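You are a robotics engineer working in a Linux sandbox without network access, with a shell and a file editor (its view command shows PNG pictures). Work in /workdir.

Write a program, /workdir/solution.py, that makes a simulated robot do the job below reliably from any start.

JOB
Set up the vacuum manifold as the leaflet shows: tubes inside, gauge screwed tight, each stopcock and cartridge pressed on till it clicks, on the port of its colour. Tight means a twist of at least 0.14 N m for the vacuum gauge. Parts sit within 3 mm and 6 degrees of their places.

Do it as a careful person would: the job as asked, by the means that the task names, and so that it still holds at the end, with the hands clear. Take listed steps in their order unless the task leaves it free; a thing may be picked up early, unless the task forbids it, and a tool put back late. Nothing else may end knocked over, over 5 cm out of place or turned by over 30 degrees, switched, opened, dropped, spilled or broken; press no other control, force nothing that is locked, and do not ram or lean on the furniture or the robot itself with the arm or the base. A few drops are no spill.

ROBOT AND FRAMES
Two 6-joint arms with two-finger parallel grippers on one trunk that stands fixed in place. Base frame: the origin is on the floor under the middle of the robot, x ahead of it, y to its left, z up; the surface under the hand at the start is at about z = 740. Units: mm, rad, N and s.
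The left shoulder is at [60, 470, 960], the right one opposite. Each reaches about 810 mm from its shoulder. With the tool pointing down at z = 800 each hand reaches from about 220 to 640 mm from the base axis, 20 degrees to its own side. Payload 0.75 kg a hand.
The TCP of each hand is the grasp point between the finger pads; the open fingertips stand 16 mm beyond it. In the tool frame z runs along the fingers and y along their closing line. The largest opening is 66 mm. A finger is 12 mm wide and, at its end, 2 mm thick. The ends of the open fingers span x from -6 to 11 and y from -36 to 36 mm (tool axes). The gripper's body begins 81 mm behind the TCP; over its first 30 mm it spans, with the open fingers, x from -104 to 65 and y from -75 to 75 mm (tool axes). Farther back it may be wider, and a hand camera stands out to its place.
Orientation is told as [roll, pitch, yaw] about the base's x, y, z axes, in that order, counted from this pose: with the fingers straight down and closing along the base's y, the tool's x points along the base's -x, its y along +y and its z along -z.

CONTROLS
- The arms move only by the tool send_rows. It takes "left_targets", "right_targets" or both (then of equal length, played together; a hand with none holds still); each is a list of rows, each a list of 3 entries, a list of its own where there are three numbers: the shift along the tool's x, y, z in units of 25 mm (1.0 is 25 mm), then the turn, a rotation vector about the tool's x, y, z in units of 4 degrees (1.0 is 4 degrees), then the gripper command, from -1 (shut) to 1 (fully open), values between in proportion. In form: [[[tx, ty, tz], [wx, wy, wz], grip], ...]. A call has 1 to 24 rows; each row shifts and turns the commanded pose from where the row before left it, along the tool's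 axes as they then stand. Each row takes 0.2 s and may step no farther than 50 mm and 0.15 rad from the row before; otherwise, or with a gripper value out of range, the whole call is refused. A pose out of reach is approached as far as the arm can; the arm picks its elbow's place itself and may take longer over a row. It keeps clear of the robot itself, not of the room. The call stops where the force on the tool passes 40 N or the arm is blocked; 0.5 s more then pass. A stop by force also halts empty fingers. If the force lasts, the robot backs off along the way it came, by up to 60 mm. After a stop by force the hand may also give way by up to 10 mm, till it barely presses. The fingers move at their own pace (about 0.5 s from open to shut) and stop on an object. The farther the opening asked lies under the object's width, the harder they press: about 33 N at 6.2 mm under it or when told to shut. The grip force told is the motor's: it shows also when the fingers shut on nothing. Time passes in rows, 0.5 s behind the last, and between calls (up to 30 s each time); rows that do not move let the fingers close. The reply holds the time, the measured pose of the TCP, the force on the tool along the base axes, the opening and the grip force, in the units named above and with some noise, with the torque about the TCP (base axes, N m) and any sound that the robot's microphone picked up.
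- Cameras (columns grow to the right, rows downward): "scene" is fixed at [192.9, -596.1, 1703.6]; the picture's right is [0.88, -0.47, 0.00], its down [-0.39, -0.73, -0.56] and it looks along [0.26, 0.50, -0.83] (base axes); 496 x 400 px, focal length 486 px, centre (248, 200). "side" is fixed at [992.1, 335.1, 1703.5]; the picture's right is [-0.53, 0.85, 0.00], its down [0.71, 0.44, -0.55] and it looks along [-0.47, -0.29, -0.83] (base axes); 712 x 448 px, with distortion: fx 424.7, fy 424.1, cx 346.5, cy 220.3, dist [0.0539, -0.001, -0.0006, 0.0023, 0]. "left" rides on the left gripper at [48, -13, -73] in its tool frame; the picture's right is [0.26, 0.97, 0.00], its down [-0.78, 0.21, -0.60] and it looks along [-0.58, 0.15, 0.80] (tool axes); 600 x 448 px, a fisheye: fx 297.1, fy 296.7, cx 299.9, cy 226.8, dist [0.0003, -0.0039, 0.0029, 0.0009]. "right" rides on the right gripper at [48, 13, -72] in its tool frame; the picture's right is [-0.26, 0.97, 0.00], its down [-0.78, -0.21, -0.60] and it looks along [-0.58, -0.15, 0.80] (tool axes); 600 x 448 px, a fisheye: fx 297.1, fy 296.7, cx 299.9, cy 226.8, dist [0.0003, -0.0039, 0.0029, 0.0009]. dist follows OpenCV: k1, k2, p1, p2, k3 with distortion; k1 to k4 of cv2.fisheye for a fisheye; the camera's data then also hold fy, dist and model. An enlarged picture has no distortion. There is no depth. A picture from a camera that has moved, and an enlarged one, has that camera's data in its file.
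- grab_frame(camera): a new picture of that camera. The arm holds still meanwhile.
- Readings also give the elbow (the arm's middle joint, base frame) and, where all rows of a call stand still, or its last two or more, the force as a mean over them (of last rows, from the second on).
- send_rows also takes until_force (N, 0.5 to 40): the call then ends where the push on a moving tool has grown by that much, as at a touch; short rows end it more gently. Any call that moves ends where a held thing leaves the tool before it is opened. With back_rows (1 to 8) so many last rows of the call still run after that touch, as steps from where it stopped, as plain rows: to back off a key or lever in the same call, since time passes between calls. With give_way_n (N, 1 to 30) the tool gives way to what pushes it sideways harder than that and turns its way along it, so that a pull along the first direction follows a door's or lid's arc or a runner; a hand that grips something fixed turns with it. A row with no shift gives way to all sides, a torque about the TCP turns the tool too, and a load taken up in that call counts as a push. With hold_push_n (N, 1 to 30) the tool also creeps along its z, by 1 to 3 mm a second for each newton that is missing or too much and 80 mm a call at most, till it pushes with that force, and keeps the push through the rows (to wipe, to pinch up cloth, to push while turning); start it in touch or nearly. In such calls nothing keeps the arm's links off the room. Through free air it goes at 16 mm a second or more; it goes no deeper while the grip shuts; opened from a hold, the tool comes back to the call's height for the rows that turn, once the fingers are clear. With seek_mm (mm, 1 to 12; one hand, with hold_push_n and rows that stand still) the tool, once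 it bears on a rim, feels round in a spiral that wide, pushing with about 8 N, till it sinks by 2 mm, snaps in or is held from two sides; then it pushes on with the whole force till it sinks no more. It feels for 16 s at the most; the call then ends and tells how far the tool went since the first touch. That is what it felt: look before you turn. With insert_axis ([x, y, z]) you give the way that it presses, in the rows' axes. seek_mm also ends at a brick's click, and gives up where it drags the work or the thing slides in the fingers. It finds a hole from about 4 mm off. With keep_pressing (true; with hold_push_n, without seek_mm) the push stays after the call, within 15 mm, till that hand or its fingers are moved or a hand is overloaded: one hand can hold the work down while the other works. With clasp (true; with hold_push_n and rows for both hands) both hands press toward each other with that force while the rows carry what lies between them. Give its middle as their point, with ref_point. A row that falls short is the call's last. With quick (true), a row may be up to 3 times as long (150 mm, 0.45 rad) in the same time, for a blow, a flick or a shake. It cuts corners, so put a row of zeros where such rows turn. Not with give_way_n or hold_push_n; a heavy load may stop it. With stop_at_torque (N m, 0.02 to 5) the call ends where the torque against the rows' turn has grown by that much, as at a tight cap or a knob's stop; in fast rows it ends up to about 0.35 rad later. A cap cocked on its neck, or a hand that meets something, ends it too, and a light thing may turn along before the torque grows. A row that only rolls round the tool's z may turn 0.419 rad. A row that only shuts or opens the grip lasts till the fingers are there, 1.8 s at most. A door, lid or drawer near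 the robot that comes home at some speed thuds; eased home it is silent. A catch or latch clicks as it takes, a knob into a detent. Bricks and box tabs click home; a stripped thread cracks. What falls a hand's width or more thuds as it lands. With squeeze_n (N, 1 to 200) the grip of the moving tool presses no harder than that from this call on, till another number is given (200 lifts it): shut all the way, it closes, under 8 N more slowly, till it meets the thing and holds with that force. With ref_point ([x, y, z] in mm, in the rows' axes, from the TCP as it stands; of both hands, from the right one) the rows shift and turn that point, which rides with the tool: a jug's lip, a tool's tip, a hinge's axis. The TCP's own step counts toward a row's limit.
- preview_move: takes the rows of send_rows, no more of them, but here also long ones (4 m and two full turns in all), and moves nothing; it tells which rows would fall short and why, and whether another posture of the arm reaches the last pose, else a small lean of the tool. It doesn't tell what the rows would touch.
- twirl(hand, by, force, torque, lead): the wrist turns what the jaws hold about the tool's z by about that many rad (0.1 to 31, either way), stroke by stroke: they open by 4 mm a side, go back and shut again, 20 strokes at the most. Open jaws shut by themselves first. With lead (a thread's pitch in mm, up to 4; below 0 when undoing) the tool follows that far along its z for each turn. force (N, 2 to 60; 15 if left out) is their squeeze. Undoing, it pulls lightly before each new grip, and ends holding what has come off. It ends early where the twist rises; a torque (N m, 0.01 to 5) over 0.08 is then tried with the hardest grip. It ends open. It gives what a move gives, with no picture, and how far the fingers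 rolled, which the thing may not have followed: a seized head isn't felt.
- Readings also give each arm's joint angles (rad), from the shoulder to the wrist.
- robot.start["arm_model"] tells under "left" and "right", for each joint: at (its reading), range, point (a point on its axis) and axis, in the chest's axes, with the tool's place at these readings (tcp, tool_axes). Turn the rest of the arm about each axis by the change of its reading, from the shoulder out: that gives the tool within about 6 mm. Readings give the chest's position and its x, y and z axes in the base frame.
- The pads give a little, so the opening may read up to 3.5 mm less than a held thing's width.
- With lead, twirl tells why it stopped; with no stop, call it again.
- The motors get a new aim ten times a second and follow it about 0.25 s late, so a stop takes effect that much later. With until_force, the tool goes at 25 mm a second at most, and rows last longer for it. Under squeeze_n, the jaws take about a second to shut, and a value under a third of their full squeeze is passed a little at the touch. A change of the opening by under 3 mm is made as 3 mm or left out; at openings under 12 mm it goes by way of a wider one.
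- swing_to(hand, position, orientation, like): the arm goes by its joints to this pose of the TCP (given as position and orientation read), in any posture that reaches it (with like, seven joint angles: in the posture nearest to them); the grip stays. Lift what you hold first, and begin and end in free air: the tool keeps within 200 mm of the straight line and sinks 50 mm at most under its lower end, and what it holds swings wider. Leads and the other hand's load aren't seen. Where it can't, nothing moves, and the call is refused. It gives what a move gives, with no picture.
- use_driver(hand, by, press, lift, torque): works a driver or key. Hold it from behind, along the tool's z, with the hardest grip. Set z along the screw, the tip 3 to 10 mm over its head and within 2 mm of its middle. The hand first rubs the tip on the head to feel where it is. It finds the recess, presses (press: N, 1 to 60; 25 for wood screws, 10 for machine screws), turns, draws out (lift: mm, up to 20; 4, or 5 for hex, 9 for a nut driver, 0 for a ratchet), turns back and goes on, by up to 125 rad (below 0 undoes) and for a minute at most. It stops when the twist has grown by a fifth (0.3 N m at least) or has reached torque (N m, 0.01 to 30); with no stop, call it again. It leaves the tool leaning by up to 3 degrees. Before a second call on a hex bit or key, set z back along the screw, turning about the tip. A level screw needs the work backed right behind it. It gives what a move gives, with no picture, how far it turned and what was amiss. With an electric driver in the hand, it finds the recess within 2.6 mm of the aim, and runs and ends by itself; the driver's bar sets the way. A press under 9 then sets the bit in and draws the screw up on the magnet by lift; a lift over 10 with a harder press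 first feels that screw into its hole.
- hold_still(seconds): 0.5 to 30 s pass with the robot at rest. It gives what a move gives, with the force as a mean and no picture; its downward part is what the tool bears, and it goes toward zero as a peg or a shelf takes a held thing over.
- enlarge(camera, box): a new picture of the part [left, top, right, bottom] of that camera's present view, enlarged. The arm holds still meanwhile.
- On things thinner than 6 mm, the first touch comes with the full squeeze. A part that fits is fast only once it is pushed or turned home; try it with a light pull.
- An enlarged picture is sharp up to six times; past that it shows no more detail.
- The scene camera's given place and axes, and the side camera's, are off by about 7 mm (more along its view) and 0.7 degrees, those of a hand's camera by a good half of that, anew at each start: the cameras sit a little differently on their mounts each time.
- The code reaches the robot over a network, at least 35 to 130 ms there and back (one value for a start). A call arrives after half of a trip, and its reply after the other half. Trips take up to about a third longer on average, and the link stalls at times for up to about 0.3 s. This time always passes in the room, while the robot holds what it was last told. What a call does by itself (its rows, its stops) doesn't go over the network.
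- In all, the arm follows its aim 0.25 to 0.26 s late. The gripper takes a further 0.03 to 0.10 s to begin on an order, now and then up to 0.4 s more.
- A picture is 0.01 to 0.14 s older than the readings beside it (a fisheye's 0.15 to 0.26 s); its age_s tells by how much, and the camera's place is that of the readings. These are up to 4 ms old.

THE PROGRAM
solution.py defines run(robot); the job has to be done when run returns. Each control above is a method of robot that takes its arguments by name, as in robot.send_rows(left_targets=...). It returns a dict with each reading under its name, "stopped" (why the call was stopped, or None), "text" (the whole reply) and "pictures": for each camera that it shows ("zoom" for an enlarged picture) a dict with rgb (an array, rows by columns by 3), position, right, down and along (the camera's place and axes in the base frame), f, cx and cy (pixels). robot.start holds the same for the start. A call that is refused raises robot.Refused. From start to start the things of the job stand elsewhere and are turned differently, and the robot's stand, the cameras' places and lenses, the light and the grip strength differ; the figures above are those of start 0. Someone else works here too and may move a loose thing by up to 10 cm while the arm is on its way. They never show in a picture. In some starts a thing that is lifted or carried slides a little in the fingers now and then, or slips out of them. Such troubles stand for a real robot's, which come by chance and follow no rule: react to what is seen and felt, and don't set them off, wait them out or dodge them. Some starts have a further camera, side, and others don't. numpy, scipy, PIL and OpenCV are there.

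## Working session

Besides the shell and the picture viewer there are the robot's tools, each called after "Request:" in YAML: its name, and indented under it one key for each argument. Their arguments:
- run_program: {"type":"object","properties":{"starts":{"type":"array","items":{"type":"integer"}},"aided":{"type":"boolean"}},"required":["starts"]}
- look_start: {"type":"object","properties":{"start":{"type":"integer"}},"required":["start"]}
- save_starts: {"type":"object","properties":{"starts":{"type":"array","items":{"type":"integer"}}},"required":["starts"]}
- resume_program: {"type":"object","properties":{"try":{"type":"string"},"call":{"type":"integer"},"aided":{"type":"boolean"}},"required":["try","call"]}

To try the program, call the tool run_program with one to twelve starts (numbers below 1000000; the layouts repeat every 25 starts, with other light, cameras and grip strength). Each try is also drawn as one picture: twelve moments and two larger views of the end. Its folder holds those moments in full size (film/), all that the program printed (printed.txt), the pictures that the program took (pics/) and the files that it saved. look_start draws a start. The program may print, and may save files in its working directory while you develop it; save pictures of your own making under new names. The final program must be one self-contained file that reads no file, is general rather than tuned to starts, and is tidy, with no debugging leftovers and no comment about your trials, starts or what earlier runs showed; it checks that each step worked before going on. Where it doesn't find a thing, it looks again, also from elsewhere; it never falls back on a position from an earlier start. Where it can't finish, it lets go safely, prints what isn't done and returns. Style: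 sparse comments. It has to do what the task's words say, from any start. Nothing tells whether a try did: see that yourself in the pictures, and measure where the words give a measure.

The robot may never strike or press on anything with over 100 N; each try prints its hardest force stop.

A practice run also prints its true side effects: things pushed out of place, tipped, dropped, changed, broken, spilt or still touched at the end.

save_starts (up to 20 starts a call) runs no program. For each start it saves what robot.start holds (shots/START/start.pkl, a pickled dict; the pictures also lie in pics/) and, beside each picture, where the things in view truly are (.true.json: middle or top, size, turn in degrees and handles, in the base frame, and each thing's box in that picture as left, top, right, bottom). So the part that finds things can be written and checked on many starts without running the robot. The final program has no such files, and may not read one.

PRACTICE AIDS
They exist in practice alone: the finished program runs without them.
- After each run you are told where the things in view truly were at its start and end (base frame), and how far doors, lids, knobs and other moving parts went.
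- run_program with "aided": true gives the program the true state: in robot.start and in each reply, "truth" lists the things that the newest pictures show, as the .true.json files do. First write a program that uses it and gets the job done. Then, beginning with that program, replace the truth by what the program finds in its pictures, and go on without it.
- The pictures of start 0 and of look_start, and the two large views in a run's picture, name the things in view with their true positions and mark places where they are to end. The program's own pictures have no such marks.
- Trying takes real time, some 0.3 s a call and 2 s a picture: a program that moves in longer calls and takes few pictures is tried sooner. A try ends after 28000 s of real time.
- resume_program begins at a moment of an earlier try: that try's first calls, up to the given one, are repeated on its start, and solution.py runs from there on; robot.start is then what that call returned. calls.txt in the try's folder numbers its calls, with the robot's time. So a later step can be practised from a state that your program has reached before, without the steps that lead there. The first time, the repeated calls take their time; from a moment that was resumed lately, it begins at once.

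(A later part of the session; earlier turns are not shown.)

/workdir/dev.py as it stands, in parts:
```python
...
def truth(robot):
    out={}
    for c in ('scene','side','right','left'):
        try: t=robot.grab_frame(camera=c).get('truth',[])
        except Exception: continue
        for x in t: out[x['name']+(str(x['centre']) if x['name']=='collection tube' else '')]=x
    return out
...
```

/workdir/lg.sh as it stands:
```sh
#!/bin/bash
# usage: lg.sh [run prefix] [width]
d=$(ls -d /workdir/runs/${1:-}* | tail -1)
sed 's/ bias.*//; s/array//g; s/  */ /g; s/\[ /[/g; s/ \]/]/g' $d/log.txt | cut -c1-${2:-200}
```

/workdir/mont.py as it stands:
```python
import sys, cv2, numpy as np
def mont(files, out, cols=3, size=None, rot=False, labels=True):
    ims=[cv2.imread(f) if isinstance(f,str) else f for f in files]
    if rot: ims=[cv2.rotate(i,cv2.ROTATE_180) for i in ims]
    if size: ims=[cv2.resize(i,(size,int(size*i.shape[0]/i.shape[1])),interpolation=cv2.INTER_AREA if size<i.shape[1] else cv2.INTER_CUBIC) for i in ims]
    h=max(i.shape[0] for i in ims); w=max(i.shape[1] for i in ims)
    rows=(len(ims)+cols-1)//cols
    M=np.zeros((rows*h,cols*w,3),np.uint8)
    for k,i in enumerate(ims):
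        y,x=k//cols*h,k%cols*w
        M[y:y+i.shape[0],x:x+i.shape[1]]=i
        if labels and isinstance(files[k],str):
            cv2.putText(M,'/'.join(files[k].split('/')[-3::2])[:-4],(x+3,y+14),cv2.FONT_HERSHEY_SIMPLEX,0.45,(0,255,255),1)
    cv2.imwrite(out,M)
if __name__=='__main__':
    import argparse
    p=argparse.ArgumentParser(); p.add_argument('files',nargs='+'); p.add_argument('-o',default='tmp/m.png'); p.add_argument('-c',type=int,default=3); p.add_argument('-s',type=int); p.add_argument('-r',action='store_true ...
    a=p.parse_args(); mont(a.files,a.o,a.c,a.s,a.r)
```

```bash
cd /workdir; ./lg.sh 065_start127 170 | sed -n '/===== put_cock:2/,$p' | head -50 | cut -c1-165; echo; ./lg.sh 065_start127 170 | sed -n '/===== put_carrier/,/===== put_tube:0/p' | grep -E "SHIFT|measure left|inspect|watch|dip_in|RETRY|jaws" | head -32 | cut -c1-165
```

```text
[639] ===== put_cock:2
[639] SHIFT stopcock rack -84
[641] >> send_rows stopped in row 23 (right hand): the force on the tool passed its limit at 56 N (the readings are from after the stop); the commanded pose is now t
[641] RETRY Stopped('stopped in row 23 (right hand): the force on the tool passed its limit at 56 N (the readings are from after the stop); the commanded pose is now
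[641] checkpoint retry641
[642] slide left [328.4 423.2 991.1] miss [-0. -0.1 -0.1] 0.0 deg gap 65.5 str 355 q5 1.30
[643] slide right [372.4 -94.7 951.8] miss [0.8 -0.3 1.3] 0.5 deg gap 65.5 str 469 q5 1.05
[647] TRUTH [('manifold tank', [316.0, 13.0, 793.0], 0, -84.0)]
[648] >> send_rows stopped in row 9 (right hand): the force on the tool passed its limit at 46 N (the readings are from after the stop); the commanded pose is now th
[648] RETRY Stopped('stopped in row 9 (right hand): the force on the tool passed its limit at 46 N (the readings are from after the stop); the commanded pose is now 
[648] checkpoint retry648
[649] slide left [328.1 423.1 990.8] miss [-0. -0.1 0.] 0.0 deg gap 65.5 str 355 q5 1.30
[650] slide right [379.4 -89. 958.5] miss [1.9 -1.8 5.8] 0.8 deg gap 65.5 str 476 q5 1.07
[654] TRUTH [('manifold tank', [316.0, 13.0, 793.0], 0, -84.0)]
[655] >> send_rows stopped in row 8 (right hand): the force on the tool passed its limit at 40 N (the readings are from after the stop); the commanded pose is now th
[655] RETRY Stopped('stopped in row 8 (right hand): the force on the tool passed its limit at 40 N (the readings are from after the stop); the commanded pose is now 
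[655] checkpoint retry655
[656] slide left [328.1 423. 990.8] miss [0. 0. 0.] 0.0 deg gap 65.5 str 355 q5 1.30
[657] slide right [379.6 -89. 958.5] miss [-0.3 -0.2 0.4] 0.3 deg gap 65.5 str 478 q5 1.07
[661] TRUTH [('manifold tank', [316.0, 13.0, 793.0], 0, -84.0)]
[662] >> send_rows stopped in row 9 (right hand): the force on the tool passed its limit at 50 N (the readings are from after the stop); the commanded pose is now th
[662] RETRY Stopped('stopped in row 9 (right hand): the force on the tool passed its limit at 50 N (the readings are from after the stop); the commanded pose is now 
[662] checkpoint retry662
[663] slide left [328.1 423.1 990.8] miss [-0. -0.1 0.1] 0.0 deg gap 65.5 str 355 q5 1.30
[664] slide right [380.2 -87.1 959.7] miss [5. -1.5 6.3] 1.0 deg gap 65.5 str 476 q5 1.07
[668] TRUTH [('manifold tank', [316.0, 13.0, 793.0], 0, -84.0)]
[669] >> send_rows stopped in row 10 (right hand): the force on the tool passed its limit at 60 N (the readings are from after the stop); the commanded pose is now t
[669] Traceback (most recent call last):
 File "/workdir/dev.py", line 118, in steps
 log('=====',n); p=n.split(':'); job.attempt(getattr(job,p[0]),*map(int,p[1:])); checkpoint(job,n.replace(':',''))
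 ~~~~~~~~~~~^^^^^^^^^^^^^^^^^^^^^^^^^^^^^^^^^^^
 File "solution.py", line 16, in attempt
 return _att(job,step,*a)
 File "/workdir/core.py", line 1967, in attempt
 return step(*arguments)
 File "/workdir/core.py", line 1931, in put_cock
 self.put_part(self.room.cocks, STOPCOCK, i, PORT_TOP - SOCKET)
 ~~~~~~~~~~~~~^^^^^^^^^^^^^^^^^^^^^^^^^^^^^^^^^^^^^^^^^^^^^^^^^
 File "/workdir/core.py", line 1911, in put_part
 self.take(rack, rack.order[i], lid.pose @ shift(*PORTS[i], height), opening - 2, SOCKET)
 ~~~~~~~~~^^^^^^^^^^^^^^^^^^^^^^^^^^^^^^^^^^^^^^^^^^^^^^^^^^^^^^^^^^^^^^^^^^^^^^^^^^^^^^^
 File "/workdir/dev.py", line 32, in g
 t=time.process_time(); r=f(s,*a,**k); after(s,r,time.process_time()-t,*a,**k); return r
 ~^^^^^^^^^^
 File "/workdir/core.py", line 1761, in take
 seen = self.reach_for(arm, rack, local, opening, kind.length - kind.grip + 20)
 File "/workdir/core.py", line 1240, in reach_for
 self.travel(arm, shift(z=rise) @ before @ local, OPEN)
 ~~~~~~~~~~~^^^^^^^^^^^^^^^^^^^^^^^^^^^^^^^^^^^^^^^^^^^
 File "/workdir/dev.py", line 32, in g

[79] SHIFT tube carrier -36
[82] measure left tube carrier (([393.3, 349.8, 740.9]), -67.9, 'lean 0.3') sc 0.85 sh 0.88 n 447 d [36.2 0.9 0.8] [0.1 0.7 -0.1] 2.0s
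[84] measure left tube carrier (([392. , 349.1, 740.6]), -67.9, 'lean 0.3') sc 0.83 sh 0.99 n 491 d [-0.8 -1.6 0.] [-0.3 0. 0.] 2.4s
[86] measure left tube carrier (([392.6, 349.2, 741.4]), -67.8, 'lean 0.1') sc 0.87 sh 0.70 n 366 d [-0.3 0.6 0.9] [0.1 0.2 0.] 2.0s
[89] measure left tube carrier (([392.7, 349. , 740.9]), -67.8, 'lean 0.1') sc 0.73 sh 0.60 n 220 d [-0. 0.5 0.1] [0.1 0.2 -0.] 0.7s
[91] jaws [('left', 0.0, 17.0, 33.2, ([408.1, 357. , 829.7]))]
[93] inspect tube carrier True sc 0.83 sh 0.47 n 201 pinch [-0.8 0.4 11.8] tip d [-0.1 0.3 -0.1] rot [0.1 -0.1 0.] lean 0.1 gap 17.0 0.4s
[97] inspect tube carrier False sc 0.41 sh 0.49 n 99 pinch [-4.7 0.2 14.2] tip d [17.7 -0.5 -2.7] rot [0.3 16.5 0.5] lean 16.2 gap 17.0 0.4s
[98] watch held sc 0.54 n 284 (([0.3, -2.2, 124.7, -0.4, -0.3, 0.]), 'vs tank', ([0., 0., 0., 0., 0., 0.]))
[101] watch held sc 0.44 n 220 (([0.2, -0.9, 118.2, 0. , -0.1, 0.]), 'vs tank', ([0., 0., 0., 0., 0., 0.]))
[108] inspect tube carrier False sc 0.45 sh 0.48 n 113 pinch [1.2 -0.1 15.4] tip d [5.2 -0.9 3.2] rot [0.4 2.3 0.3] lean 0.7 gap 17.0 0.4s
[108] dip_in False [6.6 1.5 6.9 1. -2.5 0.1]
[112] inspect tube carrier False sc 0.42 sh 0.48 n 99 pinch [7.2 0.2 13.9] tip d [9.6 -0. 2.] rot [-0.1 1.2 0.] lean 0.9 gap 16.6 0.4s
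[113] watch held sc 0.44 n 228 (([1.1, -2. , 123.7, -0.3, -0.3, -0.1]), 'vs tank', ([0., 0., 0., 0., 0., 0.]))
[120] watch held sc 0.44 n 216 (([0.8, -1.8, 116.2, -0.3, -0.3, -0.]), 'vs tank', ([0., 0., 0., 0., 0., 0.]))
[127] inspect tube carrier False sc 0.32 sh 0.47 n 89 pinch [-1.1 0.3 13.4] tip d [0.2 -0.9 1.4] rot [0.7 0.2 0.6] lean 2.2 gap 16.6 0.5s
[127] dip_in False [6.6 1.2 6.7 1. -2.4 -0.]
[131] inspect tube carrier False sc 0.43 sh 0.48 n 109 pinch [6.8 0. 13.1] tip d [9.5 -1.5 0.9] rot [0.9 1.5 -0.1] lean 1.5 gap 16.6 0.5s
[132] watch held sc 0.45 n 221 (([1.7, -0.2, 122.5, -0. , -0.4, -0.1]), 'vs tank', ([0., 0., 0., 0., 0., 0.]))
[139] watch held sc 0.45 n 228 (([2.4, 0.1, 119.1, 0. , -0.4, -0.]), 'vs tank', ([0., 0., 0., 0., 0., 0.]))
[144] inspect tube carrier False sc 0.37 sh 0.44 n 84 pinch [-6.5 0.3 -0.2] tip d [-1.4 -0.4 -12.6] rot [0.2 3.4 -0.2] lean 1.4 gap 16.6 0.4s
[144] dip_in False [6.9 3. 6.4 1.1 -2.2 -0.1]
[148] inspect tube carrier False sc 0.41 sh 0.47 n 109 pinch [2.9 0. 16.1] tip d [7.3 -1.4 3.6] rot [0.8 2.8 -0.1] lean 2.6 gap 16.6 0.4s
[149] watch held sc 0.42 n 218 (([2.1, -0.6, 125. , 0. , -0.3, -0.]), 'vs tank', ([0., 0., 0., 0., 0., 0.]))
[156] watch held sc 0.40 n 200 (([0.4, -1.3, 116.3, 0. , 0. , -0.]), 'vs tank', ([0., 0., 0., 0., 0., 0.]))
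[163] inspect tube carrier False sc 0.38 sh 0.45 n 93 pinch [-1.8 0.2 6.5] tip d [6.4 -1. -6.5] rot [0.7 5.5 0.5] lean 3.4 gap 16.6 0.4s
[163] dip_in False [6.7 1.5 6.3 1. -2.1 -0.3]
[167] inspect tube carrier False sc 0.37 sh 0.47 n 89 pinch [3.5 0.2 14.1] tip d [6.4 0.4 2.2] rot [-0.5 1.6 -0.2] lean 1.7 gap 16.6 0.4s
[168] watch held sc 0.43 n 213 (([0.2, -2.3, 122.3, -0.2, 0.1, -0.1]), 'vs tank', ([0., 0., 0., 0., 0., 0.]))
[174] watch held sc 0.43 n 214 (([-0.2, -0.5, 116.3, -0.1, 0. , -0.1]), 'vs tank', ([0., 0., 0., 0., 0., 0.]))
[181] inspect tube carrier False sc 0.33 sh 0.43 n 71 pinch [-3.6 0.2 -0.9] tip d [0.9 0.2 -13.] rot [-0.3 2.9 -0.2] lean 1.4 gap 16.6 0.4s
[181] dip_in False [7.3 1. 6. 0.9 -2.1 -0.3]
```

```bash
cd /workdir; ./lg.sh 065_start139 170 | grep -nE "=====|SHIFT|RETRY|press" | sed -n 12,60p | cut -c1-120
```

```text
235:[208] ===== put_tube:4
236:[208] SHIFT tube rack 41
263:[234] ===== centre_carrier
285:[256] ===== put_lid
286:[256] SHIFT lid -35
342:[306] ===== put_gauge
343:[306] SHIFT stopcock rack -84
396:[364] ===== put_cock:0
397:[364] SHIFT tank -69
435:[394] press True h 0.0 [3.5 7.4 0.4]
439:[397] ===== put_cock:1
469:[423] press True h 0.2 [-0.8 -3.9 -1.1]
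473:[426] ===== put_cock:2
474:[426] SHIFT stopcock rack 45
505:[454] press True h -0.4 [2.2 3.8 3.3]
509:[457] ===== put_cock:3
534:[478] press True h -0.2 [3.3 6.6 1.3]
538:[481] ===== put_cock:4
539:[481] SHIFT stopcock rack -78
573:[512] press True h -0.3 [-3.9 -4.3 -0.3]
577:[515] ===== put_cartridge:0
610:[546] press True h -0.3 [-0.6 -2.3 -2.8]
617:[552] ===== put_cartridge:1
618:[552] SHIFT cartridge rack 77
645:[578] press True h -0.7 [-0.4 -1.9 -2.7]
650:[582] ===== put_cartridge:2
651:[582] SHIFT tank -72
683:[615] press False h -27.2 [-4.9 4.7 -6.4]
732:[662] press True h -0.5 [1.6 3.8 1.3]
741:[670] ===== put_cartridge:3
763:[691] press True h -0.3 [-2.2 -3. -0.8]
768:[695] ===== put_cartridge:4
769:[695] SHIFT cartridge rack -42
797:[721] press True h -0.1 [-0.3 2.7 0.8]
802:[725] ===== check
817:[739] RETRY Failed('the lid is not seen well')
836:[759] RETRY Failed('the lid is not seen well')
855:[779] RETRY Failed('the lid is not seen well')
874:[799] RETRY Failed('the lid is not seen well')
895: log('=====',n); p=n.split(':'); job.attempt(getattr(job,p[0]),*map(int,p[1:])); checkpoint(job,n.replace(':',''))
913:[819] RETRY Failed('the lid is not seen well')
```

```bash
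cd /workdir; ./lg.sh 065_start139 170 | sed -n 660,700p | cut -c1-160; ls runs/065_start139/ov | sed -n '/^59[0-9]/p;/^6[01][0-9]/p' | tr '\n' ' '; ls runs/065_start127/ov | sed -n '/^09[0-9]/p' | tr '\n' ' '
```

```text
[591] took ('cartridge', 4) 1.4s
[593] travel right [271.5 167. 993.2] miss [-0.1 -0.1 2.3] 0.2 deg gap 14.8 str 560 q5 0.76
[594] inspect cartridge True sc 0.95 sh 0.68 n 104 pinch [0. 0.1 11.7] tip d [0. 0.2 0.] rot [-0.1 -0. 0.1] lean 0.3 gap 14.8 0.1s
[595] SLOT switch 0.13 -> 0.37
[595] measure right lid FAIL sc 0.37 sh 0.29 n 139 d [107.1 -0.8 -0.] [-0.1 -0.4 0.2] 3.5s
[596] travel right [205.6 68.8 1001.4] miss [-1.8 1.5 0.] 0.5 deg gap 14.8 str 541 q5 1.23
[597] SLOT switch 0.38 -> 0.74
[597] measure right lid (([311.4, 42.8, 831.2]), -80.2, 'lean 0.0') sc 0.74 sh 0.42 n 338 d [106.3 -0.7 -0.9] [-0. 0. 0.2] 3.5s
[598] travel right [288.6 62. 992.7] miss [-4.8 0.6 0.9] 0.5 deg gap 14.8 str 473 q5 0.52
[599] inspect cartridge True sc 0.95 sh 0.68 n 104 pinch [0.1 0.1 11.7] tip d [0.1 -0.1 -0.] rot [0.1 0. -0.1] lean 0.4 gap 14.8 0.1s
[600] measure right lid (([311.4, 42. , 831.7]), -80.6, 'lean 0.3') sc 0.76 sh 0.46 n 315 d [0.8 -0. 0.2] [-0. -0.3 -0.4] 1.3s
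[601] slide right [288.7 62.2 972.9] miss [-4.9 2.4 4.] 0.8 deg gap 14.8 str 467 q5 0.47
[602] inspect cartridge True sc 0.94 sh 0.68 n 103 pinch [0.1 0.1 11.7] tip d [-0. -0.1 -0.] rot [0. -0. -0.] lean 0.5 gap 14.8 0.1s
[603] measure right lid (([312.7, 42.5, 832.]), -80.7, 'lean 0.3') sc 0.73 sh 0.44 n 307 d [0.3 1.4 0.5] [-0.1 -0.3 -0.4] 1.3s
[604] slide right [290.2 62.6 970.2] miss [-7.4 3.1 3.2] 1.0 deg gap 14.8 str 467 q5 0.46
[605] slide right [290.2 62.6 970.2] miss [-7.6 3. 1.7] 0.6 deg gap 14.8 str 467 q5 0.47
[606] slide right [290.2 62.6 970.2] miss [-8.3 2.9 0.8] 0.7 deg gap 14.8 str 467 q5 0.47
[607] slide right [290.2 62.6 970.2] miss [-7.6 2.9 1.] 0.6 deg gap 14.8 str 467 q5 0.47
[608] slide right [290.2 62.6 970.2] miss [-6.9 3.2 0.5] 0.7 deg gap 14.8 str 467 q5 0.46
[609] slide right [290.2 62.6 970.2] miss [-5.4 2.5 0.7] 0.3 deg gap 14.8 str 467 q5 0.46
[610] >> send_rows None | heard: pop
[610] lower to 5.0 push 0 got [-2.6 -2.2 10.9] [0. 0.7 0.1] F [1.6 12.4 5.4] gap 14.8
[611] lower to 0 push 2.5 got [-2.6 -3.2 5.9] [-0.2 0.8 0.1] F [-3.5 2.6 5.8] gap 14.8
[615] press False h -27.2 [-4.9 4.7 -6.4]
[616] slide right [281.5 59.3 957.4] miss [3.1 -3.3 -5.] 0.8 deg gap 14.0 str 467 q5 0.51
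[617] travel right [286.7 63.4 992.9] miss [5.3 -2.8 -3.1] 0.5 deg gap 14.0 str 483 q5 0.65
[618] inspect cartridge True sc 0.89 sh 0.66 n 92 pinch [-0.5 -0.1 12.2] tip d [3.4 -0. -3.9] rot [-0.1 6.3 0.1] lean 6.6 gap 14.0 0.3s
[619] SLOT switch 0.68 -> 0.82
[619] measure right lid (([318.9, 8. , 831.6]), -80.5, 'lean 0.2') sc 0.82 sh 0.47 n 413 d [35.3 1.2 -0.1] [-0.1 -0.2 -0.1] 4.0s
[620] >> send_rows None | heard: thud
[620] travel right [278.2 -22.9 1037.3] miss [3.3 -3.4 -1.1] 0.4 deg gap 14.0 str 572 q5 1.77
[621] measure right lid (([319. , 8.2, 832.5]), -80.4, 'lean 0.2') sc 0.95 sh 0.24 n 253 d [-0.1 0.1 0.8] [-0. 0.2 0.1] 0.3s
[622] travel right [292.7 27.8 992.1] miss [4.8 -1. -2.8] 0.9 deg gap 14.0 str 434 q5 0.48
[623] inspect cartridge True sc 0.92 sh 0.66 n 90 pinch [-0.5 -0.1 12.2] tip d [-0. -0. 0.1] rot [0. -0.1 -0.] lean 0.6 gap 14.0 0.3s
[624] measure right lid (([318.9, 8.6, 831.8]), -80.4, 'lean 0.1') sc 0.80 sh 0.51 n 418 d [-0.5 -0.1 -0.1] [-0.1 -0.1 0.] 1.4s
[625] slide right [292.7 28.5 972.1] miss [4. -2.7 1.3] 0.6 deg gap 14.0 str 428 q5 0.44
[626] inspect cartridge True sc 0.94 sh 0.66 n 92 pinch [-0.5 -0.1 12.2] tip d [0. -0.1 -0.] rot [0. 0. -0.] lean 0.3 gap 14.0 0.1s
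[627] measure right lid (([319. , 8.3, 832.]), -80.4, 'lean 0.1') sc 0.83 sh 0.49 n 437 d [0. 0. 0.2] [-0. -0.1 0.] 1.5s
[628] slide right [292.7 28.2 969.2] miss [4.1 -2.9 0.3] 0.6 deg gap 14.0 str 427 q5 0.43
[629] slide right [292.7 28.2 969.2] miss [3.3 -2.3 -0.6] 0.7 deg gap 14.0 str 427 q5 0.44
[630] slide right [292.7 28.2 969.2] miss [3.9 -1.2 0.4] 0.3 deg gap 14.0 str 427 q5 0.43
591_held_cartridge.jpg 594_held_cartridge.jpg 595_lid.jpg 597_lid.jpg 599_held_cartridge.jpg 600_lid.jpg 602_held_cartridge.jpg 603_lid.jpg 618_held_cartridge.jpg 619_lid.jpg 093_held_tube_carrier.jpg 097_held_tube_carrier.jpg 098_tank.jpg 098_watch.jpg 
```

```bash
cd /workdir; O=runs/065_start127/ov; python3 mont.py $O/093_held_tube_carrier.jpg $O/097_held_tube_carrier.jpg $O/098_watch.jpg -o tmp/a.png -c 3 -s 500; python3 - <<'E'
import json,numpy as np
for c,t in map(json.loads,open('/workdir/runs/065_start127/truth.txt')):
    if c in (93,97,98,101,108,112,113,186,190,195):
        t=t if isinstance(t,list) else list(t.values())
        print(c,[(x['name'],x['centre'],x['yaw'],x['tilt']) for x in t if 'carrier' in x['name'] or 'tank' in x['name']])
E
./lg.sh 065_start127 150 | sed -n '/RETRY Failed/,/===== put_tube:0/p' | head -24
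```

```text
93 [('manifold tank', [316.0, 13.0, 793.0], -84.0, 0), ('tube carrier', [388.0, 352.0, 827.0], -68.0, 0)]
97 [('manifold tank', [316.0, 13.0, 793.0], -84.0, 0), ('tube carrier', [314.0, 15.0, 903.0], -90.0, 4)]
98 [('manifold tank', [316.0, 13.0, 793.0], -84.0, 0), ('tube carrier', [314.0, 15.0, 903.0], -90.0, 4)]
101 [('manifold tank', [316.0, 13.0, 793.0], -84.0, 0), ('tube carrier', [315.0, 16.0, 897.0], -90.0, 2)]
108 [('manifold tank', [316.0, 13.0, 793.0], -84.0, 0), ('tube carrier', [316.0, 14.0, 891.0], -91.0, 0)]
112 [('manifold tank', [316.0, 13.0, 793.0], -84.0, 0), ('tube carrier', [313.0, 19.0, 903.0], -92.0, 3)]
113 [('manifold tank', [316.0, 13.0, 793.0], -84.0, 0), ('tube carrier', [313.0, 19.0, 903.0], -92.0, 3)]
186 [('manifold tank', [316.0, 13.0, 793.0], -84.0, 0), ('tube carrier', [314.0, 21.0, 905.0], -100.0, 2)]
[197] RETRY Failed('the tube carrier does not go into the tank')
[197] checkpoint retry197
[198] slide left [326.8 13.1 952.5] miss [0.1 -0. 0.] 0.0 deg gap 16.6 str 549 q5 1.42
[199] slide right [188.6 -132. 1042.8] miss [0.3 -0. 0.2] 0.2 deg gap 65.9 str 358 q5 0.87
[201] travel left [408.4 357.1 869.6] miss [2.3 0.9 -1.4] 0.2 deg gap 16.6 str 372 q5 0.90
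[202] inspect tube carrier False sc 0.20 sh 0.49 n 53 pinch [7.7 0.2 14.4] tip d [22.3 -0.3 0.1] rot [0.1 10.4 0.1] lean 10.8 gap 16.6 0.5s
[203] slide left [408.4 357.1 861.6] miss [-0.2 1.1 -1.4] 0.2 deg gap 16.6 str 370 q5 0.87
[204] slide left [408.4 357.1 861.6] miss [-0.9 0.7 -1.3] 0.3 deg gap 16.6 str 370 q5 0.88
[205] slide left [408.4 357.1 861.6] miss [0.1 0.5 -0.8] 0.1 deg gap 16.6 str 370 q5 0.87
[206] lower to -1 push 1.5 got [2.7 4.2 6.4] [0.7 -0.4 -0.3] F [-1.5 0.8 16.1] gap 16.6
[207] jaws [('left', 0.0, 16.6, 33.2, ([412.1, 356.1, 836.3]))]
[208] jaws [('left', 32.6, 32.6, 0.0, ([412.4, 356.1, 836.4]))]
[213] TRUTH [('manifold tank', [316.0, 13.0, 793.0], 0, -84.0), ('tube carrier', [391.0, 360.0, 786.0], 0, -84.0)]
[214] travel left [409. 356.8 869.] miss [1.4 0. -2.1] 0.4 deg gap 65.9 str 372 q5 0.90
[215] measure left tube carrier FAIL sc 0.20 sh 0.65 n 81 d [-9. -6. -0.5] [-0.2 0.6 -2.7] 2.0s
[216] travel left [353.7 344.2 968.2] miss [0.4 -1.4 -0.7] 0.6 deg gap 65.9 str 380 q5 1.25
[217] measure left tube carrier FAIL sc 0.24 sh 0.99 n 147 d [-8.9 -4.5 -2.9] [-0.2 -0.2 -2.8] 2.6s
[218] hunt left tube carrier (([393. , 354.6, 739.]), -84.2, 'lean 0.2', '0.87 1.00') all 0.80/1.00 0.62/1.00 0.42/1.00 0.59/0.98 0.27/1.00 0.87/1.00 
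[218] best [(0.87, 0, 739, [])]
[219] measure left tube carrier (([393.6, 355.2, 738.]), -84.0, 'lean 0.1') sc 0.86 sh 1.00 n 483 d [-0.7 0.1 -2.4] [-0.1 -0.1 0.2] 1.1s
[220] travel left [411.4 358.1 867.7] miss [-1. -0.4 -2.1] 0.4 deg gap 65.9 str 377 q5 0.92
[221] measure left tube carrier (([394.3, 354.3, 741.5]), -84.1, 'lean 0.2') sc 0.88 sh 0.72 n 386 d [1. 0.7 2.9] [0.1 0.2 -0.1] 2.2s
[222] slide left [411.9 357. 866.5] miss [2.2 0. 1.2] 0.4 deg gap 31.8 str 378 q5 0.92
[223] slide left [411.9 357. 830.5] miss [-0.4 -0.3 0.6] 0.7 deg gap 31.8 str 370 q5 0.82
```

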